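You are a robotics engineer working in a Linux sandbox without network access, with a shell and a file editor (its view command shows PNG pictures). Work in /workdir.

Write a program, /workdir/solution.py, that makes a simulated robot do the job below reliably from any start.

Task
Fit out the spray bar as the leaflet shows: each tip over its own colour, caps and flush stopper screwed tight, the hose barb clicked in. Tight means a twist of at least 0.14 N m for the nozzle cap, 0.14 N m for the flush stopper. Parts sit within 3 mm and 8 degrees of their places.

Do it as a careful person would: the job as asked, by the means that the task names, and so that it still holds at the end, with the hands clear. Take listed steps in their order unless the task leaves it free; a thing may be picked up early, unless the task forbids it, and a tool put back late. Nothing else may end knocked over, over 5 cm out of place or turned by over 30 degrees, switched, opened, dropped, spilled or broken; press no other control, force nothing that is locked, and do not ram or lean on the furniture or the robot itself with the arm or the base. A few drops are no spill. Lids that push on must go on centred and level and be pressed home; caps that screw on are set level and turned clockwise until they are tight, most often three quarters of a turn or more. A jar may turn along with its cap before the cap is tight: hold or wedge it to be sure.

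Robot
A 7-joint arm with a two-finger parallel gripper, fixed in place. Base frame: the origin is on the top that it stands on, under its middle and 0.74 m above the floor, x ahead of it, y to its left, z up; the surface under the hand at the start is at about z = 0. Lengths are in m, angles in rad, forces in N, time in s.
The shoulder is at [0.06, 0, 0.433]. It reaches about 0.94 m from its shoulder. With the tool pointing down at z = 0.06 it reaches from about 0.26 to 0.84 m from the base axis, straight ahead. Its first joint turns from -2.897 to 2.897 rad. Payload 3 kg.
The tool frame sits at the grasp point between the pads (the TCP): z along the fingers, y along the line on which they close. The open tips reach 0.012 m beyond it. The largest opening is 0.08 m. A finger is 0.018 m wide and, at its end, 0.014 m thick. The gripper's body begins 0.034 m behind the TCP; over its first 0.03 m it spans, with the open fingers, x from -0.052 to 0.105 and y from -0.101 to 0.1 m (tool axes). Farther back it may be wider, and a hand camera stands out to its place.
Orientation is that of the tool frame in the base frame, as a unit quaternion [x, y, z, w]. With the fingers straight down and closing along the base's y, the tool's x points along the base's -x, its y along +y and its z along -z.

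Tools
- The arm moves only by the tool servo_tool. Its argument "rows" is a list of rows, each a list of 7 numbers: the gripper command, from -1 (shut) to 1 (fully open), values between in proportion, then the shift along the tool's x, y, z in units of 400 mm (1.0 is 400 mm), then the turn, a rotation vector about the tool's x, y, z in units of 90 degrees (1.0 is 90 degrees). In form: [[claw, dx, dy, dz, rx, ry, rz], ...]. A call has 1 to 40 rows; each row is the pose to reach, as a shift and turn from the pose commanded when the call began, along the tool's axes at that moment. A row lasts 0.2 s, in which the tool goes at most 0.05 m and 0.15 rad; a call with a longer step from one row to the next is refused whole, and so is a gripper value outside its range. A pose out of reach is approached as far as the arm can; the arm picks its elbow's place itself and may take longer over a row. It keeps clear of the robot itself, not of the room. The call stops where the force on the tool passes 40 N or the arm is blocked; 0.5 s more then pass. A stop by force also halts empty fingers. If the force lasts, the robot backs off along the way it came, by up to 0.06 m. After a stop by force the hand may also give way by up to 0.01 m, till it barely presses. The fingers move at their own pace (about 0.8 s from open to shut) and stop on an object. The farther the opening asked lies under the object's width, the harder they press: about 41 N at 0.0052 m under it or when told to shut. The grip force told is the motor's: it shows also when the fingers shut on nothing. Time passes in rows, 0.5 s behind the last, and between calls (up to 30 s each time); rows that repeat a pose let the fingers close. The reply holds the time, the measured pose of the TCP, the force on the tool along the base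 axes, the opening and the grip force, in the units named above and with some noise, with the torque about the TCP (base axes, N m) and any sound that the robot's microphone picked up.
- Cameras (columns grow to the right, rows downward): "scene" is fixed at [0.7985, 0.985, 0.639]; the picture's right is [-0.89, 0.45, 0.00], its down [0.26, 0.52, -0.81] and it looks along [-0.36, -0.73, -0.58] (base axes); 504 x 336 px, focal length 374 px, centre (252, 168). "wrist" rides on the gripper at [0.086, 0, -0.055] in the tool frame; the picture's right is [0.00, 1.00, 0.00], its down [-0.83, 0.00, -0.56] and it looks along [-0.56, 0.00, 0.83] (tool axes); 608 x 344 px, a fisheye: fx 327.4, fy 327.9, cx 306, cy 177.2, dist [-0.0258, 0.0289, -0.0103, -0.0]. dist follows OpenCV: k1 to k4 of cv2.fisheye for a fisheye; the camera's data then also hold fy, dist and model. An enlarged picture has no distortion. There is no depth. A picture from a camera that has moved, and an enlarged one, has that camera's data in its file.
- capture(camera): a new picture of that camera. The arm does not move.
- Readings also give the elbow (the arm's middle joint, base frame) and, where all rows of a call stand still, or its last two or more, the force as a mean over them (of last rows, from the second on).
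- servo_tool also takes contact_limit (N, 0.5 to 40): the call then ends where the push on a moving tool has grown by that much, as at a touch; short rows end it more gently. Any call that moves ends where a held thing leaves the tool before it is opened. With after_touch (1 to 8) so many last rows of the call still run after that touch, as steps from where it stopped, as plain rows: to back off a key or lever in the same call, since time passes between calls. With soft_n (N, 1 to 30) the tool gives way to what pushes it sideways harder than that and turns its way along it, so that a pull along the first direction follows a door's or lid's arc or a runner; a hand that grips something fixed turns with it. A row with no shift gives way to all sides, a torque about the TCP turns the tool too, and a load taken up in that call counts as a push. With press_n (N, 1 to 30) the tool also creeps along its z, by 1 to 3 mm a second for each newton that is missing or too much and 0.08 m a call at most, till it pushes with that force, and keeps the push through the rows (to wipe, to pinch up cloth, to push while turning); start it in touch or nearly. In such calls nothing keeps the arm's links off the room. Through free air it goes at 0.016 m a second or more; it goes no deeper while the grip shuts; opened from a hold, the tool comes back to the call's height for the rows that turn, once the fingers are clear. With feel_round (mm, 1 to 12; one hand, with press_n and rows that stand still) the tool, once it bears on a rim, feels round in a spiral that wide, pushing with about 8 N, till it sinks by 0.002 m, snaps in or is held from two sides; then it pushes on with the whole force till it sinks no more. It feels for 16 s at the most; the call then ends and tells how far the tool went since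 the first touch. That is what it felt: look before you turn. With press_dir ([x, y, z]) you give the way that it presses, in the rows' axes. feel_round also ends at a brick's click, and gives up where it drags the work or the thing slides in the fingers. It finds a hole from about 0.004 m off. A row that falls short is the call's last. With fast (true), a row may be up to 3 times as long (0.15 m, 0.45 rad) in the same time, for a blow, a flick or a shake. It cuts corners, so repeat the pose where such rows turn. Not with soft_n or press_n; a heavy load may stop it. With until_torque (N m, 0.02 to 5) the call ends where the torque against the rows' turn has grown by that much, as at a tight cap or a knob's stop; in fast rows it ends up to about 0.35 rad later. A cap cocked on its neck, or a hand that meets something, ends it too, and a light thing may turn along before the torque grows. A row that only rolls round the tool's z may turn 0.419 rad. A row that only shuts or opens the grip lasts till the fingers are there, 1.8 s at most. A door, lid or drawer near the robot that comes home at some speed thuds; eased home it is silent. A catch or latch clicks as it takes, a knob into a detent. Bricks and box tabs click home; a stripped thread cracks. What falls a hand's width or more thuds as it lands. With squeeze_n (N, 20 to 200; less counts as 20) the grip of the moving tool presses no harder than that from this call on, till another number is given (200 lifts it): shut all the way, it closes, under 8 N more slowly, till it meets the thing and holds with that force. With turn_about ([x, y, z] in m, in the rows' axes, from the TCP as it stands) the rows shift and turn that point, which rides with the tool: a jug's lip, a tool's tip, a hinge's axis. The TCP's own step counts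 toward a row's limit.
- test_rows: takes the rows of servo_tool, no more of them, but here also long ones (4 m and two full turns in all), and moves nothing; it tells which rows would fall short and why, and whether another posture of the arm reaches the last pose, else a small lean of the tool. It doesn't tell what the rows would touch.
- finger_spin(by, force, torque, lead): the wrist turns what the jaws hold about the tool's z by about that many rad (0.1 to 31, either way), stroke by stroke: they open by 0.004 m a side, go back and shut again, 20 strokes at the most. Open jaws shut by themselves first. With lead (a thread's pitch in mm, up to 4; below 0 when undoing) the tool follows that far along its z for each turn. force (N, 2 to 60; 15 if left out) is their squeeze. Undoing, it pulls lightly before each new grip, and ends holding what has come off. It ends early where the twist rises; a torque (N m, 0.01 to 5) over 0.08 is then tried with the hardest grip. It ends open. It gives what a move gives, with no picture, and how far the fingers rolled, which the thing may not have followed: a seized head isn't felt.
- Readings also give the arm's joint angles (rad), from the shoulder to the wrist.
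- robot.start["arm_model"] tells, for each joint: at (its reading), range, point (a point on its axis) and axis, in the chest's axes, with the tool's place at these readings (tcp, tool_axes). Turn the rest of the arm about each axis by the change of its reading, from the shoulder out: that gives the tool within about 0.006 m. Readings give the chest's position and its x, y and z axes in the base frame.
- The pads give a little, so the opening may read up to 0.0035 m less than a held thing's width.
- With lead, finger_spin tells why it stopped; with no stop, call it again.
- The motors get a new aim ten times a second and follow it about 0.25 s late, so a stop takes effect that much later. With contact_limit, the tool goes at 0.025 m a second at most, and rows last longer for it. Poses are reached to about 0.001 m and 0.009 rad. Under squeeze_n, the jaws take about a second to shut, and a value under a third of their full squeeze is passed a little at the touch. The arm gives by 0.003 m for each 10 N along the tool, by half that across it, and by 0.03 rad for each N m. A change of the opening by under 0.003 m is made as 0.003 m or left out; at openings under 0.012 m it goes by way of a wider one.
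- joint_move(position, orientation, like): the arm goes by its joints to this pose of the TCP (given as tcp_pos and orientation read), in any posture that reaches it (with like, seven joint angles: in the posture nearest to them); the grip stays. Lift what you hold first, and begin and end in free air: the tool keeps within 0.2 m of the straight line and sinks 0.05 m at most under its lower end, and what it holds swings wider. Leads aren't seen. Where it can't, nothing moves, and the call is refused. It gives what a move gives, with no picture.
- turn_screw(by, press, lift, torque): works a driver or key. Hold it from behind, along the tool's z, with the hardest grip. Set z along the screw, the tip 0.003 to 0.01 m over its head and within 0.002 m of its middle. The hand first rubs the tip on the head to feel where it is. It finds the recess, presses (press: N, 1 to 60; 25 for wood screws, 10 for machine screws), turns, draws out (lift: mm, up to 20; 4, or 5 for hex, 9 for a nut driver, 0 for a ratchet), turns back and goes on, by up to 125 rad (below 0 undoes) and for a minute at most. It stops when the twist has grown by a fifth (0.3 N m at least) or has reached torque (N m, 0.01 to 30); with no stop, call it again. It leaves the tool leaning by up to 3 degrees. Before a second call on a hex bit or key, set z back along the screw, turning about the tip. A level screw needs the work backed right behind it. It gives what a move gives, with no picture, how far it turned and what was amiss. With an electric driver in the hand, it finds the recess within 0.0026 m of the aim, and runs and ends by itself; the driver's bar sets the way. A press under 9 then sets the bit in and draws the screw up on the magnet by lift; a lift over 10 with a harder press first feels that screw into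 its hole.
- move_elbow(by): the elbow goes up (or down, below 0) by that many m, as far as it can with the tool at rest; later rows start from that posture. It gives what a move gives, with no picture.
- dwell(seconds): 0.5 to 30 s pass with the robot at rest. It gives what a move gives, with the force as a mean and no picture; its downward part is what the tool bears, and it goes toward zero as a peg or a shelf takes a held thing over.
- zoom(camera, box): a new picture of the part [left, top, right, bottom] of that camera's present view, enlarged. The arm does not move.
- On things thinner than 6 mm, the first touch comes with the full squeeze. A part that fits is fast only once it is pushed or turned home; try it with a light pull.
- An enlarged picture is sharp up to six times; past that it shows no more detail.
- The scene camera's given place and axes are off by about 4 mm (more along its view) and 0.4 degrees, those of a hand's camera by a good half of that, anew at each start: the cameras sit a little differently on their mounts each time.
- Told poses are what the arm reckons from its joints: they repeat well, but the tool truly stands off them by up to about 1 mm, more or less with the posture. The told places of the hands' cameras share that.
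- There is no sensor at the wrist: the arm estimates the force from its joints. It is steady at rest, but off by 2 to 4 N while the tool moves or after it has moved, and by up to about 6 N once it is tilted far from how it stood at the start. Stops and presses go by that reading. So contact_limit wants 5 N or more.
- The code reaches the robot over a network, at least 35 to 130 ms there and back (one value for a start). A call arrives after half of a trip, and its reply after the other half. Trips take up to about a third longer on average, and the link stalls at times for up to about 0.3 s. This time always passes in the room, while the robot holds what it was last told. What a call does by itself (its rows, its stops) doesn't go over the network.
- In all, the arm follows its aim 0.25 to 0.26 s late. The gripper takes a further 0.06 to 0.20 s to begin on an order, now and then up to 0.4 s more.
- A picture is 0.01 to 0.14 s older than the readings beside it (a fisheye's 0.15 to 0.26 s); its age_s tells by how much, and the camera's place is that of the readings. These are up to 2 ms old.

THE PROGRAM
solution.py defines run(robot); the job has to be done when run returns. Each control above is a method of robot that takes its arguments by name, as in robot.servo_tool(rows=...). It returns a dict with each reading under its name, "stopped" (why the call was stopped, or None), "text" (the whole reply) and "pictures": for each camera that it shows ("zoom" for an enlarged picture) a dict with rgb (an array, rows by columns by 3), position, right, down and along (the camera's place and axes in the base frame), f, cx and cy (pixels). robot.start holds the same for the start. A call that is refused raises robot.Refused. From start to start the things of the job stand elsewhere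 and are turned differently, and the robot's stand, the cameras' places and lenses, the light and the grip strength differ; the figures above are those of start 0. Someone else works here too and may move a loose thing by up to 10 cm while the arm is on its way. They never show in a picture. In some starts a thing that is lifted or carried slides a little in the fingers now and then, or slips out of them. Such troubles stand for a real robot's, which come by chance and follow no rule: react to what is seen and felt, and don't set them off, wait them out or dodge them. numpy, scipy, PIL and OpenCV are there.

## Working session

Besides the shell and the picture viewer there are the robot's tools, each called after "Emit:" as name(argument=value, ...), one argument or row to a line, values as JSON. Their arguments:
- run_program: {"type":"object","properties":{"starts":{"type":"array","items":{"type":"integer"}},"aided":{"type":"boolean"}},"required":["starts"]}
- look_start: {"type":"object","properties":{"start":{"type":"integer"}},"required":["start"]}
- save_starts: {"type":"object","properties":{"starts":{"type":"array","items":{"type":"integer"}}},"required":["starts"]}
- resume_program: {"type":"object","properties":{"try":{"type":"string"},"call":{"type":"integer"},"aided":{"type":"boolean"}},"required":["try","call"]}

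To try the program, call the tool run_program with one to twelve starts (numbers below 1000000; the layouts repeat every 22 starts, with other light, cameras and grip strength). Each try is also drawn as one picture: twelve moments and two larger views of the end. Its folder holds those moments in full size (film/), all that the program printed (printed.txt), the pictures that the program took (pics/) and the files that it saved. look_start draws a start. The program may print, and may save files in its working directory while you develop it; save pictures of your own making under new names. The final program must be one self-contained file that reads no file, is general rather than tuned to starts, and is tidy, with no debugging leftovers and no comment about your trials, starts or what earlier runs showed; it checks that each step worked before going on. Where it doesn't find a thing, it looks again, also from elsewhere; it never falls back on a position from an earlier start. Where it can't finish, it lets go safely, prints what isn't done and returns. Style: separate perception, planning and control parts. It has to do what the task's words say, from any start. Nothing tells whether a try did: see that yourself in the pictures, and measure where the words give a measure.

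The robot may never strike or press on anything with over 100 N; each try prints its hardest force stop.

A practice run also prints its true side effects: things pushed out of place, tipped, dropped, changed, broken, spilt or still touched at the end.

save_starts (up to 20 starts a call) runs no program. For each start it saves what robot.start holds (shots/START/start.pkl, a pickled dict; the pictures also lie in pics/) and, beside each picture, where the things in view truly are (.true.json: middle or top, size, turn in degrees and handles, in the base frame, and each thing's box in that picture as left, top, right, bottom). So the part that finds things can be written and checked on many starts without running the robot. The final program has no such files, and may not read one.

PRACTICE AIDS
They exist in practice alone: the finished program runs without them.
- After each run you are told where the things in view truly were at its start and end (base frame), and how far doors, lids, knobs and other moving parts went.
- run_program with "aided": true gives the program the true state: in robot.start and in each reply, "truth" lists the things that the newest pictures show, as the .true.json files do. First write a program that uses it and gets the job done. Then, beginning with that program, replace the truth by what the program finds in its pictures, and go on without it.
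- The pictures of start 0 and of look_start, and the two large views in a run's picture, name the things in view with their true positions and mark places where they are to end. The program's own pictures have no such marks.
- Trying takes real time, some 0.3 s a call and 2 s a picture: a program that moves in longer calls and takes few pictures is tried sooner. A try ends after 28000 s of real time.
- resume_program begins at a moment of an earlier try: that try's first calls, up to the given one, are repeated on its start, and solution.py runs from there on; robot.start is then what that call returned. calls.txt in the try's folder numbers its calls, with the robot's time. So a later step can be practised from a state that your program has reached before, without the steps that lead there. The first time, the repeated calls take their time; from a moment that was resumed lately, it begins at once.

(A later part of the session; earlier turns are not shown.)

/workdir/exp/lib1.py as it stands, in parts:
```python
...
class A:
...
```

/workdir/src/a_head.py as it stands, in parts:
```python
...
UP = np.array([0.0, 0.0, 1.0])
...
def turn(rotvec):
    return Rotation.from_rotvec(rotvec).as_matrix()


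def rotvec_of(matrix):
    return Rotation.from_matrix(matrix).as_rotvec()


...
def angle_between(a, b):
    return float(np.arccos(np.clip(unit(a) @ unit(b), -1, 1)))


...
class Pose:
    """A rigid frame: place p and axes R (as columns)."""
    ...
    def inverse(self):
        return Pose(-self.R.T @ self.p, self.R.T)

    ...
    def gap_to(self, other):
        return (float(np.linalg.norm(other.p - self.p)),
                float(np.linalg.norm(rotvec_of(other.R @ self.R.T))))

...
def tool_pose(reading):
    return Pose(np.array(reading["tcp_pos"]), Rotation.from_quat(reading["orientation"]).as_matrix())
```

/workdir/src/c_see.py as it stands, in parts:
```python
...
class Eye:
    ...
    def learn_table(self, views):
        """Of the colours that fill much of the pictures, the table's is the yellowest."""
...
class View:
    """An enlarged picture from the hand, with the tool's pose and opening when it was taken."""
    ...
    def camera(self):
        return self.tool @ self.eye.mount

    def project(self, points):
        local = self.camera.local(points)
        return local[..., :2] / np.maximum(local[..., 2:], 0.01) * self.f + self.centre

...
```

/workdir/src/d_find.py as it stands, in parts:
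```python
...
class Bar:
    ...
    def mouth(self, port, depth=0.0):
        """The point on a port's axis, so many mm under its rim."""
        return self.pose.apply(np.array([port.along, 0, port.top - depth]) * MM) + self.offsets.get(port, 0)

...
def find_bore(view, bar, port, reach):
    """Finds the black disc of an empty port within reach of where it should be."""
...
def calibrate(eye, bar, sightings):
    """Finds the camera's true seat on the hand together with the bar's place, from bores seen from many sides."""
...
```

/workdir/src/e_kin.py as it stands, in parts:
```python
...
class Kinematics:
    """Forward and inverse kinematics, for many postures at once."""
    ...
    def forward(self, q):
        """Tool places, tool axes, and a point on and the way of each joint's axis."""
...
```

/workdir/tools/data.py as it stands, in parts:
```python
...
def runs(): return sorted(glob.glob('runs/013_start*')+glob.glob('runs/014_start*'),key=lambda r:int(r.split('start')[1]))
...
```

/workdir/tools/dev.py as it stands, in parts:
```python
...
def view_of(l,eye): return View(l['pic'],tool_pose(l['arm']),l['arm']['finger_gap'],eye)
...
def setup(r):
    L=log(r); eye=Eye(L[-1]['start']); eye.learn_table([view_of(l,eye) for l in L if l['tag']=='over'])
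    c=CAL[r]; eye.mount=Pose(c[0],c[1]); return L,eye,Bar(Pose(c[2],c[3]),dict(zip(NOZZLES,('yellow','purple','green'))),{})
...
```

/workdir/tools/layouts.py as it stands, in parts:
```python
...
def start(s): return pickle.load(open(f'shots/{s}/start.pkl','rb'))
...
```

View /workdir/start0/pics/000_scene.png

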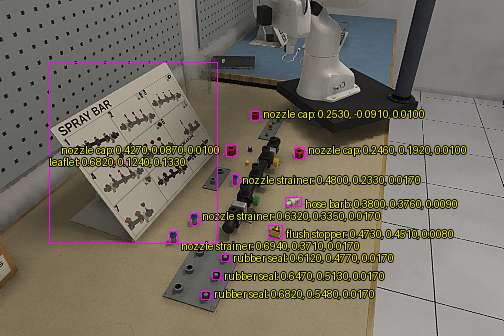

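View /tmp/m.png

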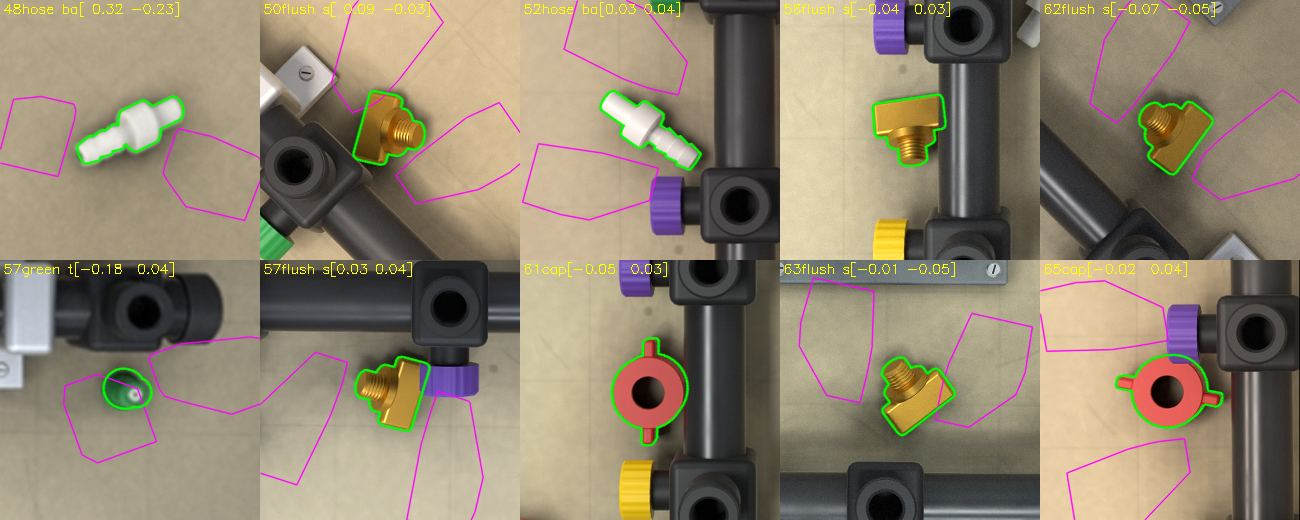

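```bash
cd /workdir && cat exp/e5.py; tail -30 runs/008_start0/printed.txt | cut -c1-260; cat > /tmp/t.py <<'E'
exec(open('tools/dev.py').read())
for r in runs()[:3]:
    L,eye,bar=setup(r)
    for l in L[:-1:3]:
        p=l['pic']; cam=Pose(np.array(p['position']),Rotation.from_matrix(np.array([p[k] for k in('right','down','along')]).T).as_matrix())
        print(np.round(np.array((cam@eye.told.inverse()).gap_to(tool_pose(l['arm'])))*1000,2),end=' ')
    print()
print(L[3]['arm']['text']); print({k:v for k,v in L[3]['pic'].items() if k!='rgb'})
E
PYTHONPATH=. python3 /tmp/t.py
```

```text
def run(robot):
    a=A(robot); P=PORT['P']
    a.last=robot.dwell(seconds=0.5); a.grip=-1
    a.show('start'); print(a.q)
    tot=0
    for k in range(22):
        d=0.1 if k<3 else 0.04
        rows=[[-1,0,0,0,0,0,d/(np.pi/2)]]*3
        a.last=robot.servo_tool(rows=rows); tot+=d
        print('%.2f'%tot, 'yaw %.1f'%np.degrees(heading(a.pose.R[:,0])), a.last['moment'], a.last['wrist_force'], extra(a.last)[1:], a.last['stopped'])
        if k%4==3: a.wzoom(a.pose.apply([0,0,0.015]),0.03,'cap on'); tell(a,'cap',P)
        if a.last['moment'][2]<-0.75: break
    a.jaws(0.056); a.last=robot.dwell(seconds=0.5); a.show('open')
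    a.wzoom(a.pose.apply([0,0,0.015]),0.03,'cap on'); tell(a,'cap',P)
    a.save()
   truth [{'name': 'nozzle strainer', 'centre': [0.481, 0.235, 0.136], 'yaw': 108.0, 'tilt': 1, 'foot_top_z': [0.12, 0.153]}]
hover t 13.4 p [0.4348 0.2717 0.1207] err [-0.2  0.   0.5] [ 0.001 -0.003 -0.001] F [0.8, -0.4, 0.4] M [0.1, 0.17, -0.14] gap 0.0065 40.9  
in t 16.2 p [0.4351 0.2715 0.0919] err [ 0.1 -0.2  1.9] [ 0.001 -0.003 -0.001] F [-0.1, -0.2, 1.5] M [-0.03, -0.07, -0.19] gap 0.0065 40.8 stopped in row 8: the force on the tool changed by as much as was asked; the commanded pose now lies on the row's line, a
   truth [{'name': 'nozzle strainer', 'centre': [0.435, 0.272, 0.071], 'yaw': 107.0, 'tilt': 0, 'foot_top_z': [0.054, 0.087]}]
open t 17.6 p [0.4351 0.2715 0.0919] err [ 0.1 -0.2  1.9] [ 0.002 -0.001  0.001] F [-0.2, -0.2, 0.8] M [-0.03, -0.05, -0.18] gap 0.0196 0.1  ['mean force: [-0.17, -0.21, 0.9]']
   truth [{'name': 'nozzle strainer', 'centre': [0.435, 0.272, 0.071], 'yaw': 107.0, 'tilt': 0, 'foot_top_z': [0.054, 0.087]}]
down t 26.7 p [0.6123 0.4777 0.0264] err [ 0.2 -0.3  0.7] [ 0.003 -0.001 -0.005] F [0.7, 0.1, 1.1] M [0.1, 0.14, -0.14] gap 0.0276 0.1  
shut t 28.1 p [0.6124 0.4776 0.0263] err [ 0.3 -0.4  0.6] [-0.003  0.003 -0.005] F [0.8, -0.4, 0.9] M [0.1, 0.11, -0.11] gap 0.016 20.3  ['mean force: [0.77, -0.21, 1.0]']
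lift t 29.3 p [0.6113 0.4778 0.1456] err [-0.8 -0.2 -0.1] [ 0.002 -0.004 -0.005] F [0.5, -0.1, 0.0] M [-0.01, 0.01, -0.22] gap 0.016 20.2  
   truth [{'name': 'rubber seal', 'centre': [0.611, 0.478, 0.137], 'yaw': -136.0, 'tilt': 6, 'foot_top_z': [0.134, 0.139]}]
hover t 35.0 p [0.4355 0.2718 0.102 ] err [ 0.5  0.1 -0.5] [-0.002  0.001  0.001] F [-0.2, 0.7, -0.1] M [-0.1, -0.1, -0.1] gap 0.016 19.9  
in t 37.0 p [0.4347 0.2718 0.0913] err [-0.3  0.1  2.8] [ 0.007 -0.003  0.001] F [0.1, -0.8, 0.9] M [0.04, -0.03, -0.1] gap 0.016 19.6 stopped in row 4: the force on the tool changed by as much as was asked; the commanded pose now lies on the row's line, as fa
   truth [{'name': 'rubber seal', 'centre': [0.434, 0.273, 0.082], 'yaw': 134.0, 'tilt': 6, 'foot_top_z': [0.08, 0.085]}]
open t 38.4 p [0.4347 0.2718 0.0912] err [-0.3  0.1  2.7] [ 0.007 -0.003  0.001] F [0.0, -0.6, -0.1] M [0.05, -0.07, -0.1] gap 0.026 0.1  ['mean force: [0.1, -0.56, 0.1]']
   truth [{'name': 'rubber seal', 'centre': [0.435, 0.272, 0.081], 'yaw': 128.0, 'tilt': 0, 'foot_top_z': [0.079, 0.082]}]
down t 46.5 p [0.3688 0.101  0.017 ] err [0.3 0.3 0.3] [-0.002  0.001 -0.004] F [0.7, 0.0, 0.6] M [-0.1, -0.1, 0.02] gap 0.023 0.0  
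shut t 47.5 p [0.3688 0.1009 0.0171] err [0.3 0.2 0.4] [ 0.007 -0.005 -0.004] F [0.6, 1.2, 0.2] M [-0.21, -0.12, -0.01] gap 0.0112 40.9  ['mean force: [0.53, 1.0, 0.47]']
lift t 48.7 p [0.3688 0.1016 0.1359] err [ 0.3  0.9 -0.8] [-0.     0.    -0.004] F [0.6, -0.4, -0.4] M [0.01, 0.02, -0.12] gap 0.011 41.1  
   truth [{'name': 'purple nozzle tip', 'centre': [0.368, 0.102, 0.127], 'yaw': -150.0, 'tilt': 0, 'foot_top_z': [0.119, 0.134]}]
hover t 53.0 p [0.4357 0.2716 0.1085] err [ 0.7 -0.1 -0.6] [-0.003 -0.003 -0.001] F [-1.1, 0.8, 1.1] M [-0.14, -0.27, -0.08] gap 0.011 41.2  
in t 54.6 p [0.4351 0.2723 0.0984] err [0.1 0.6 1.3] [ 0.003  0.003 -0.001] F [0.8, -0.4, 3.4] M [-0.09, -0.18, -0.03] gap 0.011 41.2  
   truth [{'name': 'purple nozzle tip', 'centre': [0.435, 0.273, 0.089], 'yaw': -151.0, 'tilt': 0, 'foot_top_z': [0.082, 0.097]}]
open t 56.0 p [0.4343 0.2718 0.097 ] err [-0.7  0.1 -0.1] [ 0.003  0.003 -0.001] F [0.7, 0.0, -0.5] M [-0.12, -0.16, 0.02] gap 0.0241 0.0  ['mean force: [0.7, 0.26, 0.93]']
   truth [{'name': 'purple nozzle tip', 'centre': [0.434, 0.273, 0.09], 'yaw': -151.0, 'tilt': 0, 'foot_top_z': [0.082, 0.097]}]
down t 65.3 p [0.4272 0.0877 0.0171] err [-0.3  0.   0.4] [-0.002 -0.     0.   ] F [-0.7, 0.1, 1.1] M [0.01, -0.18, 0.04] gap 0.0422 0.1  
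shut t 67.0 p [0.4267 0.0872 0.0172] err [-0.8 -0.5  0.5] [0.002 0.007 0.   ] F [0.2, -0.4, 1.0] M [0.0, -0.17, 0.0] gap 0.0293 41.2  ['mean force: [0.07, -0.29, 0.94]']
lift t 68.2 p [0.4269 0.0875 0.1368] err [-0.6 -0.2  0.1] [ 0.003 -0.005 -0.006] F [0.1, -0.4, 0.3] M [-0.06, -0.14, -0.04] gap 0.0293 40.9  
   truth [{'name': 'nozzle cap', 'centre': [0.426, 0.087, 0.13], 'yaw': 28.0, 'tilt': 1, 'foot_top_z': [0.119, 0.14]}]
cap on t 76.9 p [0.4356 0.271  0.0893] err [ 0.6 -0.7  9.6] [-0.     0.     0.005] F [0.8, 0.3, 1.9] M [0.24, -0.19, -0.02] gap 0.0293 40.6 stopped in row 9: the force on the tool changed by as much as was asked; the commanded pose now lies on the row's line, 
   truth [{'name': 'nozzle cap', 'centre': [0.435, 0.272, 0.082], 'yaw': -45.0, 'tilt': 0, 'foot_top_z': [0.072, 0.092]}]Traceback (most recent call last):
  File "/tmp/t.py", line 1, in <module>
    exec(open('tools/dev.py').read())
    ~~~~^^^^^^^^^^^^^^^^^^^^^^^^^^^^^
  File "<string>", line 3, in <module>
  File "src/a_head.py", line 12, in <module>
    import cv2
ModuleNotFoundError: No module named 'cv2'
```

```bash
cd /workdir && export PYTHONPATH=$PYTHONPATH:. && python3 /tmp/t.py; ls runs; tail -25 runs/009_start0/printed.txt | cut -c1-330; grep -h "stopped in" runs/*/printed.txt | head -3
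```

```text
[1.53 5.91] [1.7  6.37] [1.69 6.28] [1.69 6.32] [1.94 3.21] [0.65 5.38] [1.84 4.89] [1.34 3.84] 
[1.86 3.92] [1.48 3.39] [1.48 3.38] [1.51 3.63] [1.31 3.8 ] [1.33 3.67] [0.78 2.86] [1.04 3.35] 
[1.   4.41] [1.25 2.04] [1.25 2.01] [1.25 2.01] [1.02 4.97] [0.78 3.52] [0.59 1.79] [1.21 1.67] 
clock: 10.4
tcp_pos: [0.4218, -0.2073, 0.3663]
orientation: [0.884, -0.366, 0.27, 0.113]
wrist_force: [1.1, -1.1, 1.2]
moment: [0.11, 0.08, -0.04]
finger_gap: 0.08
finger_force: 0.0
joint angles: [-0.511, -0.44, -0.129, 2.883, -0.92, 0.171, -2.129]
elbow: [0.002, 0.0198, 0.7541]
chest position: [0.0001, 0.0, 0.4331]
chest axes: [[1.0, 0.0, 0.0], [0.0, 1.0, 0.0], [0.0, 0.0, 1.0]]
{'position': array([ 0.4502, -0.2348,  0.4595]), 'right': array([-0.7061, -0.7081,  0.003 ]), 'down': array([-0.708 ,  0.7062,  0.0053]), 'along': array([-0.0059,  0.0016, -1.    ]), 'f': 2153.3, 'cx': 1288.0, 'cy': 423.1, 'age_s': 0.232}
002_start1
004_start0
005_start0
006_start0
007_start0
008_start0
009_start0
010_start0
011_start0
012_start22
012_start25
012_start33
013_start44
013_start45
013_start46
013_start47
013_start48
013_start49
013_start50
013_start51
013_start52
013_start53
013_start54
014_start55
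014_start56
014_start57
014_start58
014_start59
014_start60
014_start61
014_start62
014_start63
014_start64
014_start65
start t 78.4 p [0.4355 0.2711 0.0891] err [-0.1  0.   0. ] [-0.001 -0.002  0.   ] F [0.6, 0.3, 1.1] M [0.21, -0.21, -0.01] gap 0.0293 41.3  ['mean force: [0.66, 0.17, 1.2]']
[ 0.635  0.538 -0.007  2.443  0.014  0.161  1.41 ] []
turn 0.4 q7 1.69 t 79.4 p [0.4352 0.2709 0.089 ] err [-0.4 -0.2 -0.1] [-0.003 -0.001 -0.402] F [-2.5, -0.3, 6.0] M [-0.07, -0.3, -0.11] gap 0.0293 41.8  
turn 0.8 q7 1.96 t 80.4 p [0.4349 0.2707 0.089 ] err [-0.7 -0.4 -0.1] [ 0.     0.    -0.799] F [-3.0, -2.1, 3.5] M [-0.12, 0.09, -0.07] gap 0.0293 40.6  
   truth [{'name': 'nozzle cap', 'centre': [0.435, 0.272, 0.082], 'yaw': -90.0, 'tilt': 0, 'foot_top_z': [0.072, 0.092]}]
clock: 131.1
tcp_pos: [0.4352, 0.2714, 0.0855]
orientation: [0.498, 0.867, -0.001, 0.0]
wrist_force: [0.2, 0.0, 0.2]
mean force: [-0.03, -0.01, 0.31]
moment: [-0.09, -0.15, -0.1]
finger_gap: 0.0462
finger_force: 0.0
joint angles: [0.843, 0.56, -0.14, 2.423, 0.414, 0.18, 1.36]
elbow: [0.226, 0.1699, 0.657]
chest position: [-0.0002, 0.0002, 0.4331]
chest axes: [[1.0, 0.0, 0.0], [0.0, 1.0, 0.0], [0.0, 0.0, 1.0]]
fingers rolled: 12.008
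strokes: 5
   truth [{'name': 'nozzle cap', 'centre': [0.435, 0.272, 0.078], 'yaw': -21.0, 'tilt': 0, 'foot_top_z': [0.068, 0.088]}]
in t 16.2 p [0.4351 0.2715 0.0919] err [ 0.1 -0.2  1.9] [ 0.001 -0.003 -0.001] F [-0.1, -0.2, 1.5] M [-0.03, -0.07, -0.19] gap 0.0065 40.8 stopped in row 8: the force on the tool changed by as much as was asked; the commanded pose now lies on the row's line, as far along as the tool got ["stopped in row 8: the force on the tool changed by as much as was asked; the commanded pose now lies on the row's line, as far along as the tool got"]
in t 37.0 p [0.4347 0.2718 0.0913] err [-0.3  0.1  2.8] [ 0.007 -0.003  0.001] F [0.1, -0.8, 0.9] M [0.04, -0.03, -0.1] gap 0.016 19.6 stopped in row 4: the force on the tool changed by as much as was asked; the commanded pose now lies on the row's line, as far along as the tool got ["stopped in row 4: the force on the tool changed by as much as was asked; the commanded pose now lies on the row's line, as far along as the tool got"]
cap on t 76.9 p [0.4356 0.271  0.0893] err [ 0.6 -0.7  9.6] [-0.     0.     0.005] F [0.8, 0.3, 1.9] M [0.24, -0.19, -0.02] gap 0.0293 40.6 stopped in row 9: the force on the tool changed by as much as was asked; the commanded pose now lies on the row's line, as far along as the tool got ["stopped in row 9: the force on the tool changed by as much as was asked; the commanded pose now lies on the row's line, as far along as the tool got"]
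```

```bash
cd /workdir && export PYTHONPATH=$PYTHONPATH:. && cat > /tmp/t.py <<'E'
exec(open('tools/dev.py').read())
for r in runs()[:4]:
    L,eye,bar=setup(r); K=Kinematics(L[-1]['start']); A=[];B=[];C=[]; seen=set()
    for l in L[:-1]:
        if l['arm']['clock'] in seen: continue
        seen.add(l['arm']['clock'])
        p=l['pic']; cam=Pose(np.array(p['position']),Rotation.from_matrix(np.array([p[k] for k in('right','down','along')]).T).as_matrix())
        T=tool_pose(l['arm']); f=K.forward(np.array(l['arm']['joint angles'])); F=Pose(f[0][0],f[1][0]); c=cam@eye.told.inverse()
        v=lambda a,b:np.r_[(a.inverse()@b).p,rotvec_of((a.inverse()@b).R)]*1000
        A.append(v(T,c)); B.append(v(F,T)); C.append(v(F,c))
    for n,X in(('read->pic',A),('fk->read',B),('fk->pic',C)): print(r[-2:],n,np.mean(X,0).round(2),np.std(X,0).round(2))
    print(eye.told.p, eye.told.R[:,2])
    print(np.round(A,1))
E
python3 /tmp/t.py
```

```text
44 read->pic [-0.08  0.91 -0.28 -2.06 -1.42 -1.23] [0.6  0.64 0.28 1.89 1.97 2.12]
44 fk->read [ 0.06 -0.2  -0.28  0.54  0.53  0.55] [0.54 0.38 0.43 0.86 1.91 1.93]
44 fk->pic [-0.02  0.72 -0.56 -1.52 -0.9  -0.68] [0.5  0.63 0.43 1.59 1.19 1.86]
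[ 0.0859 -0.0006 -0.0545] [-0.5611 -0.0014  0.8278]
[[-0.2  1.4 -0.6 -4.4 -3.7 -1.4]
 [-0.2  1.6  0.2  0.5 -2.6 -6. ]
 [-0.3  1.7 -0.5 -1.  -3.  -1.3]
 [ 0.5  0.5  0.2 -4.3  1.1 -2.9]
 [ 0.6  1.7 -0.2 -4.4 -2.1  0. ]
 [-1.1  1.1 -0.5 -2.2 -2.6  0.7]
 [ 0.3  0.2 -0.3 -1.9 -1.  -1.5]
 [-1.1  0.5 -0.6  1.2 -2.8 -2.3]
 [ 0.3  0.  -0.3 -1.3 -0.3  1.7]
 [ 0.5  0.3 -0.2 -2.8  2.9  0.7]]
45 read->pic [-0.75 -0.48 -0.51 -0.07 -1.4  -0.82] [0.43 0.77 0.33 0.91 1.88 2.11]
45 fk->read [ 0.23 -0.05 -0.13  0.13  0.1   0.44] [0.31 0.46 0.26 0.57 0.99 0.92]
45 fk->pic [-0.52 -0.54 -0.64  0.06 -1.31 -0.37] [0.31 1.16 0.39 1.3  1.59 1.94]
[ 0.0862  0.0006 -0.0545] [-0.5609 -0.0001  0.8279]
[[-1.2 -1.2 -0.8  0.  -3.7 -1.2]
 [-0.4 -1.1 -0.8  1.3 -2.1  2.1]
 [-0.6 -1.  -1.1  0.6 -1.9 -2.8]
 [-1.2  0.1 -0.5 -0.4  2.2 -2.7]
 [-1.3 -0.5 -0.8 -0.1 -3.1  2.5]
 [-0.5 -1.7 -0.3  0.8 -3.1  0. ]
 [-0.7  0.2 -0.2 -0.3 -2.  -2. ]
 [ 0.2 -0.7  0.   0.7  0.  -3.2]
 [-0.9  0.7 -0.2 -1.5 -1.7  1.7]
 [-0.9  0.4 -0.5 -1.6  1.3 -2.6]]
46 read->pic [-0.05 -0.12 -0.06  0.36 -0.12  0.67] [0.65 0.52 0.4  1.71 1.48 2.12]
46 fk->read [-0.21 -0.14  0.12  0.86  0.4  -0.92] [0.26 0.38 0.28 0.9  1.02 1.15]
46 fk->pic [-0.26 -0.26  0.06  1.22  0.28 -0.25] [0.82 0.63 0.54 1.3  1.34 2.1 ]
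[ 0.0858  0.0002 -0.0548] [-0.5624  0.0008  0.8269]
[[-0.6 -0.6 -0.5  1.4 -1.2  4. ]
 [-1.1 -0.5 -0.4  0.5 -1.9 -0.6]
 [-0.6 -0.5 -0.6  3.8  1.1  2.2]
 [ 0.7  0.5  0.3  0.3  2.1 -2.4]
 [-0.2  0.4 -0.4 -0.8 -1.6 -0.2]
 [-0.9 -0.5 -0.1  1.5  0.3  1.5]
 [ 0.5  0.4 -0.1 -1.6  0.3 -1. ]
 [ 0.6 -1.   0.3  1.  -0.1 -1.3]
 [ 0.7  0.2  0.7 -0.  -2.2  4.2]
 [ 0.2  0.4  0.2 -2.6  2.   0.4]]
47 read->pic [-0.63  0.74  0.12  1.14 -2.68 -0.01] [0.72 0.52 0.29 2.41 2.1  1.41]
47 fk->read [-0.12  0.02  0.01 -1.02 -0.09  0.05] [0.29 0.39 0.34 1.29 1.22 1.43]
47 fk->pic [-0.75  0.76  0.13  0.12 -2.77  0.04] [0.73 0.68 0.45 2.24 1.73 2.21]
[ 0.0861 -0.0007 -0.0551] [-0.5605  0.0009  0.8282]
[[-1.2  0.7 -0.3  2.6 -4.6  1.6]
 [-1.3  0.3 -0.2  2.5 -2.7  1.5]
 [-0.8  1.6  0.1  2.6 -3.4 -1.2]
 [-0.2  1.2  0.4 -1.8 -4.  -2.1]
 [-0.5  1.5 -0.   0.8 -6.  -1.2]
 [-2.2  0.5 -0.3  5.8 -3.2  1.7]
 [ 0.   0.4  0.3  0.7  0.  -1.1]
 [-0.4 -0.1  0.3  2.2  0.9 -1.1]
 [ 0.4  0.5  0.5 -1.4 -3.6  1.4]
 [-0.1  0.6  0.5 -2.5 -0.3  0.5]]
```

```bash
cd /workdir && export PYTHONPATH=$PYTHONPATH:. && cat > /tmp/t.py <<'E'
exec(open('tools/dev.py').read())
def campose(p): return Pose(np.array(p['position']),Rotation.from_matrix(np.array([p[k] for k in('right','down','along')]).T).as_matrix())
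L=pickle.load(open('runs/007_start0/log.pkl','rb'))
for mode in('read','pic','fk'):
    st=pickle.load(open('shots/0/start.pkl','rb')); eye=Eye(st); K=Kinematics(st)
    eye.learn_table([view_of(l,eye) for l in L[32:]])
    def vw(l):
        f=K.forward(np.array(l['arm']['joint angles']))
        return View(l['pic'],{'read':tool_pose(l['arm']),'pic':campose(l['pic'])@eye.told.inverse(),'fk':Pose(f[0][0],f[1][0])}[mode],l['arm']['finger_gap'],eye)
    bar=Bar(Pose(np.array([0.435,0.2717,0]),turn(np.pi/4*UP)),{},{})
    P=dict(F=FLUSH,Y=NOZZLES[0],P=NOZZLES[1],G=NOZZLES[2],I=INLET)
    S=[find_bore(vw(l),bar,P[l['tag'][4]],0.006) for l in L if l['tag'].startswith('port')]
    S=[s for s in S if s and angle_between(s.view.camera.R@s.place,-UP)>0.3]
    bar,res=calibrate(eye,bar,S); print(mode,len(S),np.sqrt((res**2).mean(0))*[0.2,0.2,1])
for l in L[:32]:
    T=tool_pose(l['arm']); c=campose(l['pic'])@eye.told.inverse(); print(l['tag'],l['arm']['clock'],np.round(np.r_[(T.inverse()@c).p,rotvec_of((T.inverse()@c).R)]*1000,1))
tot={'read':[],'pic':[]}
for r in runs():
  for mode in tot:
    L,eye,bar=setup(r); eye.mount=eye.told
    S=[]
    for l in L:
        if l['tag'].startswith('port'):
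            v=View(l['pic'],tool_pose(l['arm']) if mode=='read' else campose(l['pic'])@eye.told.inverse(),l['arm']['finger_gap'],eye)
            port=min(PORTS,key=lambda p:np.linalg.norm(v.project(bar.mouth(p))-304)); s=find_bore(v,bar,port,0.008)
            if s: S.append(s)
    if len(S)>4: tot[mode].append(np.sqrt((calibrate(eye,bar,S)[1]**2).mean(0))*[0.2,0.2,1])
for m in tot: print(m,len(tot[m]),np.mean(tot[m],0))
E
python3 /tmp/t.py
```

```text
read 24 [0.0921 0.1342 0.4388]
pic 24 [0.1278 0.1169 0.4493]
fk 24 [0.3054 0.2899 0.4593]
hand 3.0 [  -29.6   445.7  -334.1  1184.   1191.8 -1216.9]
hand 8.4 [   26.5  -446.8  -333.  -1190.3  1190.5  1222.1]
hand 11.7 [-448.5  -26.8 -329.9   -1.8 1551.3    4.3]
hand 14.6 [ -26.5  551.3  -76.  1551.2 1550.2 -943.4]
portF 18.4 [-0.7 -0.1 -0.6 -0.5 -1.2  0.3]
portF 21.5 [ 0.2  1.  -0.2 -0.2 -1.8  0.7]
portF 25.0 [-0.6  1.7 -0.3 -0.8 -1.9  2.2]
portF 27.3 [-0.4  1.5 -0.4 -0.4 -2.3 -0.1]
portY 32.7 [-0.8 -0.5 -0.3 -0.1 -0.7 -0.3]
portY 36.0 [ 0.1  0.8 -0.2 -1.3 -0.6  0.5]
portY 39.4 [-0.4  1.7 -0.1 -1.9 -3.2  0.4]
portY 42.5 [-1.1  0.8 -0.3 -0.9 -1.4  1.6]
portY 45.5 [-0.6  1.9 -0.3 -0.5 -2.  -3.4]
portP 51.3 [-1.  -0.2 -0.3  0.6 -1.1 -0.1]
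portP 54.6 [ 0.1  0.7  0.  -1.4 -1.5  1. ]
portP 58.0 [-0.5  1.4 -0.4  0.1 -1.3  0. ]
portP 61.1 [-1.2  0.9 -0.4  1.1 -2.8  1.6]
portP 64.2 [-0.5  1.5 -0.3 -0.9 -2.7 -2.2]
portG 69.8 [-0.9  0.1 -0.2 -0.6 -0.  -1.7]
portG 73.2 [ 0.1  0.5 -0.1  0.3 -2.5  2.3]
portG 76.5 [-0.4  1.8  0.   0.6 -1.7  2.1]
portG 79.7 [-1.5  1.  -0.3  1.9 -2.3  1.5]
portG 82.7 [-0.7  1.6 -0.4 -0.7 -2.4 -1.8]
portI 88.3 [-0.8 -0.3 -0.3 -0.7 -2.3 -2.6]
portI 91.6 [ 0.2  0.7 -0.2 -0.4 -2.   0.9]
portI 94.9 [-0.3  1.6 -0.3  1.  -3.1 -0.6]
portI 98.1 [-1.6  0.7 -0.2  0.8 -2.6  1.8]
portI 101.3 [-0.6  1.4 -0.1  0.4 -1.2 -0.9]
seal 108.7 [-0.9 -0.2  0.4  0.7 -0.5 -0.3]
seal 111.3 [-0.6 -0.2 -0.3 -0.6 -0.5  0.8]
seal 113.7 [-0.   0.2 -0.5  0.7  1.1  1.6]
seal 117.8 [ 0.1  1.2  0.2 -1.2 -3.1  0.2]
read 22 [0.1188 0.1088 1.0542]
pic 22 [0.1026 0.0925 1.0829]
```

```bash
cd /workdir && cat runs/010_start0/printed.txt | cut -c1-330 | tail -30; grep -n "press_n\|until_torque" -r exp | head; cat runs/011_start0/printed.txt | cut -c1-200 | tail -32; cat runs/014_start65/calls.txt | head -20; ls runs/014_start65 runs/014_start65/*/ | head -40
```

```text
start t 78.4 p [0.4354 0.2713 0.0892] err [-0.1  0.   0. ] [-0.001 -0.002  0.   ] F [0.3, 0.0, 1.4] M [0.22, -0.22, -0.02] gap 0.0293 41.1  ['mean force: [0.66, 0.18, 1.2]']
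[ 0.635  0.538 -0.007  2.443  0.014  0.161  1.41 ]
regrip t 83.5 p [0.4353 0.2715 0.0891] err [-0.1  0.2 -0.1] [ 0.    -0.     0.003] F [1.2, 0.0, 0.0] M [-0.15, -0.09, -0.07] gap 0.0293 41.1  ['mean force: [0.96, -0.01, 0.27]']
turn 0.8 q7 -0.36 t 84.7 p [0.4349 0.2711 0.0889] err [-0.5 -0.2 -0.3] [-0.003  0.001 -0.787] F [-0.8, 0.3, 6.2] M [-0.1, 0.08, -0.17] gap 0.0293 41.4  
turn 1.6 q7 0.24 t 86.0 p [0.4344 0.2714 0.0887] err [-1.   0.1 -0.5] [-0.002  0.006 -1.567] F [-3.8, 0.9, 6.3] M [-0.08, 0.01, -0.16] gap 0.0293 41.2  
turn 2.4 q7 0.81 t 87.5 p [0.4339 0.2719 0.0884] err [-1.5  0.6 -0.8] [-0.002  0.008 -2.353] F [-2.9, 0.4, 4.8] M [-0.01, 0.04, -0.16] gap 0.0293 41.0  
turn 3.1 q7 1.37 t 88.7 p [0.4342 0.2722 0.0883] err [-1.2  0.9 -0.9] [ 0.002 -0.004  3.14 ] F [-2.6, 2.4, 4.5] M [0.33, -0.14, -0.17] gap 0.0293 41.1  
regrip t 93.7 p [0.4353 0.2715 0.0862] err [ 1.1 -0.7 -2.1] [-0.002  0.005  0.006] F [0.7, 0.4, 1.3] M [-0.04, -0.01, -0.29] gap 0.0293 41.2  ['mean force: [0.53, 0.4, 1.27]']
turn 3.9 q7 -0.39 t 94.9 p [0.4348 0.2713 0.086 ] err [ 0.6 -0.9 -2.3] [-0.004  0.002 -0.781] F [-1.5, -1.7, 5.5] M [0.19, 0.09, -0.19] gap 0.0293 41.2  
turn 4.7 q7 0.22 t 96.5 p [0.4344 0.2714 0.0857] err [ 0.2 -0.8 -2.6] [-0.004  0.001 -1.565] F [-3.1, -0.7, 7.5] M [0.18, 0.13, -0.1] gap 0.0293 41.1  
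turn 5.5 q7 0.80 t 97.7 p [0.4342 0.2719 0.0854] err [ 0.  -0.3 -2.9] [-0.006 -0.005 -2.361] F [-1.4, 1.2, 3.1] M [0.23, 0.13, -0.11] gap 0.0293 40.6  
turn 6.3 q7 1.34 t 98.9 p [0.4342 0.2723 0.0853] err [ 0.   0.1 -3. ] [0.004 0.009 3.139] F [-3.2, 2.5, 4.2] M [0.11, -0.21, -0.11] gap 0.0293 40.7  
regrip t 104.8 p [0.4346 0.272  0.0837] err [ 0.4 -0.3 -1.5] [-0.005  0.004  0.011] F [-1.8, 1.0, 1.2] M [0.05, -0.04, -0.11] gap 0.0295 41.3  ['mean force: [-1.27, 0.83, 1.28]']
turn 7.1 q7 -0.40 t 106.0 p [0.4348 0.272  0.0834] err [ 0.6 -0.3 -1.8] [-0.003  0.004 -0.777] F [-0.5, 3.4, 2.5] M [-0.09, 0.05, -0.12] gap 0.0295 41.3  
turn 7.9 q7 0.20 t 107.2 p [0.435  0.272  0.0832] err [ 0.8 -0.3 -2. ] [-0.002  0.005 -1.563] F [-1.6, 3.3, 4.1] M [-0.08, -0.17, -0.15] gap 0.0295 41.2  
turn 8.6 q7 0.76 t 108.4 p [0.435  0.272  0.0828] err [ 0.8 -0.3 -2.4] [-0.     0.008 -2.35 ] F [0.1, 1.1, 4.7] M [0.36, -0.06, -0.19] gap 0.0295 40.8  
turn 9.4 q7 1.30 t 109.5 p [0.435  0.2718 0.0826] err [ 0.8 -0.5 -2.6] [-0.002  0.004 -3.137] F [0.5, -0.4, 6.3] M [-0.05, 0.08, -0.12] gap 0.0295 40.8  
regrip t 114.5 p [0.4351 0.2717 0.0805] err [ 0.2  0.  -2. ] [-0.01   0.002 -0.002] F [1.0, 0.4, 0.7] M [0.0, -0.15, -0.05] gap 0.0295 41.4  ['mean force: [0.3, 0.17, 1.17]']
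turn 10.2 q7 -0.41 t 115.8 p [0.4349 0.2716 0.0802] err [ 0.  -0.1 -2.3] [-0.006  0.005 -0.79 ] F [-4.7, -0.8, 9.0] M [0.1, 0.17, -0.11] gap 0.0295 41.2  
turn 11.0 q7 0.18 t 117.4 p [0.4348 0.2717 0.08  ] err [-0.1  0.  -2.5] [-0.002  0.008 -1.567] F [-4.2, 0.2, 6.6] M [0.12, 0.27, -0.21] gap 0.0295 40.0  
turn 11.8 q7 0.73 t 118.6 p [0.4347 0.2717 0.0796] err [-0.2  0.  -2.9] [ 0.003  0.008 -2.355] F [-5.0, 3.1, 6.6] M [0.19, -0.03, -0.18] gap 0.0293 41.1  
turn 12.6 q7 1.10 t 119.9 p [0.4348 0.2718 0.0795] err [-0.1  0.1 -3. ] [ 0.005  0.005 -2.885] F [0.0, 0.9, 1.0] M [-0.2, -0.1, -0.18] gap 0.0293 41.0 stopped in row 3: the torque grew by the amount asked; the commanded pose is now the measured one ['stopped in row 3: the torque grew by the amount asked; the commanded pose is no
dwell t 121.0 p [0.4347 0.2718 0.0795] err [-0.2  0.1 -3. ] [ 0.005  0.005 -2.885] F [0.0, 0.2, 0.9] M [-0.18, -0.09, -0.21] gap 0.0293 41.2  ['mean force: [-0.02, 0.42, 1.05]']
   truth [{'name': 'nozzle cap', 'centre': [0.435, 0.272, 0.078], 'yaw': -30.0, 'tilt': 0, 'foot_top_z': [0.068, 0.088]}]
open t 123.6 p [0.4347 0.2718 0.0795] err [-0.2  0.1 -3. ] [ 0.005  0.005 -2.885] F [0.5, 0.6, 0.2] M [-0.08, 0.03, 0.01] gap 0.0562 0.1  ['mean force: [0.5, 0.5, 0.27]']
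   truth [{'name': 'nozzle cap', 'centre': [0.435, 0.272, 0.078], 'yaw': -30.0, 'tilt': 0, 'foot_top_z': [0.068, 0.088]}]
start t 119.7 p [0.4346 0.272  0.0796] err [0.1 0.  0. ] [-0.002  0.     0.   ] F [-2.5, -1.5, 6.1] M [-0.03, -0.03, -0.12] gap 0.0293 41.1  ['mean force: [-4.04, 0.58, 7.09]']
[ 0.559  0.569  0.042  2.433 -0.134  0.141  0.735]
0.10 yaw 173.8 [-0.13, -0.01, -0.03] [-4.1, 2.2, 9.0] [] None
0.20 yaw 167.8 [-0.03, 0.11, -0.03] [-3.9, 1.3, 6.8] [] None
0.30 yaw 162.1 [0.03, 0.04, -0.06] [-3.3, -0.6, 7.3] [] None
0.34 yaw 160.1 [-0.04, 0.04, -0.04] [-3.5, 0.1, 7.7] [] None
   truth [{'name': 'nozzle cap', 'centre': [0.435, 0.272, 0.078], 'yaw': -19.0, 'tilt': 0, 'foot_top_z': [0.068, 0.088]}]
0.38 yaw 157.9 [-0.02, 0.02, -0.03] [-4.3, 0.7, 7.1] [] None
0.42 yaw 155.8 [-0.15, -0.07, 0.09] [-4.8, 1.0, 6.3] [] None
0.46 yaw 153.3 [-0.18, -0.07, 0.07] [-4.5, 0.8, 6.6] [] None
0.50 yaw 151.0 [-0.09, 0.05, 0.11] [-3.4, 0.5, 7.3] [] None
   truth [{'name': 'nozzle cap', 'centre': [0.435, 0.272, 0.078], 'yaw': -28.0, 'tilt': 0, 'foot_top_z': [0.068, 0.088]}]
0.54 yaw 148.8 [-0.05, 0.08, 0.02] [-3.4, 0.4, 6.7] [] None
0.58 yaw 146.6 [0.0, 0.09, -0.02] [-3.9, 0.0, 6.4] [] None
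0.62 yaw 144.4 [-0.06, 0.05, -0.02] [-4.3, 0.0, 6.7] [] None
0.66 yaw 142.0 [-0.07, 0.15, -0.01] [-3.7, 0.0, 7.3] [] None
   truth [{'name': 'nozzle cap', 'centre': [0.435, 0.272, 0.078], 'yaw': -37.0, 'tilt': 0, 'foot_top_z': [0.068, 0.088]}]
0.70 yaw 140.0 [-0.08, 0.22, -0.06] [-3.3, 0.4, 8.4] [] None
0.74 yaw 137.7 [0.0, 0.06, 0.0] [-5.3, 0.0, 7.3] [] None
0.78 yaw 135.2 [-0.01, 0.01, 0.02] [-3.9, 0.9, 4.7] [] None
0.82 yaw 134.1 [0.04, 0.05, 0.74] [-2.7, 0.0, 5.1] [] None
   truth [{'name': 'nozzle cap', 'centre': [0.435, 0.272, 0.078], 'yaw': -45.0, 'tilt': 0, 'foot_top_z': [0.068, 0.088]}]
0.86 yaw 131.8 [0.05, 0.11, 0.69] [-2.1, -0.7, 3.9] [] None
0.90 yaw 129.2 [-0.02, 0.13, 0.7] [-3.0, 0.0, 4.3] [] None
0.94 yaw 127.3 [0.07, 0.15, 0.57] [-3.1, -0.8, 3.9] [] None
0.98 yaw 124.6 [-0.06, 0.05, 0.49] [-0.3, -0.7, 3.4] [] None
   truth [{'name': 'nozzle cap', 'centre': [0.435, 0.272, 0.078], 'yaw': -45.0, 'tilt': 0, 'foot_top_z': [0.068, 0.088]}]
1.02 yaw 122.6 [0.01, 0.0, 0.78] [-1.7, -1.7, 4.2] [] None
1.06 yaw 119.9 [-0.13, 0.01, 0.49] [-1.0, -1.2, 6.5] [] None
open t 150.8 p [0.435  0.2716 0.0796] err [ 0.5 -0.4  0. ] [-0.004  0.003 -1.041] F [1.2, 0.0, 0.7] M [0.03, 0.0, -0.15] gap 0.0557 0.0  ['mean force: [1.07, -0.01, 0.65]']
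   truth [{'name': 'nozzle cap', 'centre': [0.435, 0.272, 0.078], 'yaw': -45.0, 'tilt': 0, 'foot_top_z': [0.068, 0.088]}]
1 1.0 s servo_tool
2 2.6 s servo_tool
3 7.3 s joint_move
4 7.8 s zoom
5 8.2 s zoom
6 9.6 s servo_tool
7 12.3 s joint_move
8 12.8 s zoom
9 13.2 s zoom
10 13.7 s zoom
11 14.1 s zoom
12 14.5 s zoom
13 15.0 s zoom
14 15.4 s zoom
15 15.8 s zoom
16 16.3 s zoom
17 19.0 s joint_move
18 19.5 s zoom
19 19.9 s zoom
20 20.4 s zoom
runs/014_start65:
calls.txt
film
film.png
log.pkl
pics
printed.txt
solution.py

runs/014_start65/film/:
00_0s.png
01_7s.png
02_12s.png
03_12s.png
04_19s.png
05_24s.png
06_30s.png
07_36s.png
08_41s.png
09_41s.png
10_47s.png
11_51s.png

runs/014_start65/pics/:
000_scene.json
000_scene.png
000_wrist.json
000_wrist.png
005_zoom.json
005_zoom.png
006_zoom.json
006_zoom.png
010_zoom.json
010_zoom.png
011_zoom.json
011_zoom.png
012_zoom.json
012_zoom.png
013_zoom.json
013_zoom.png
```

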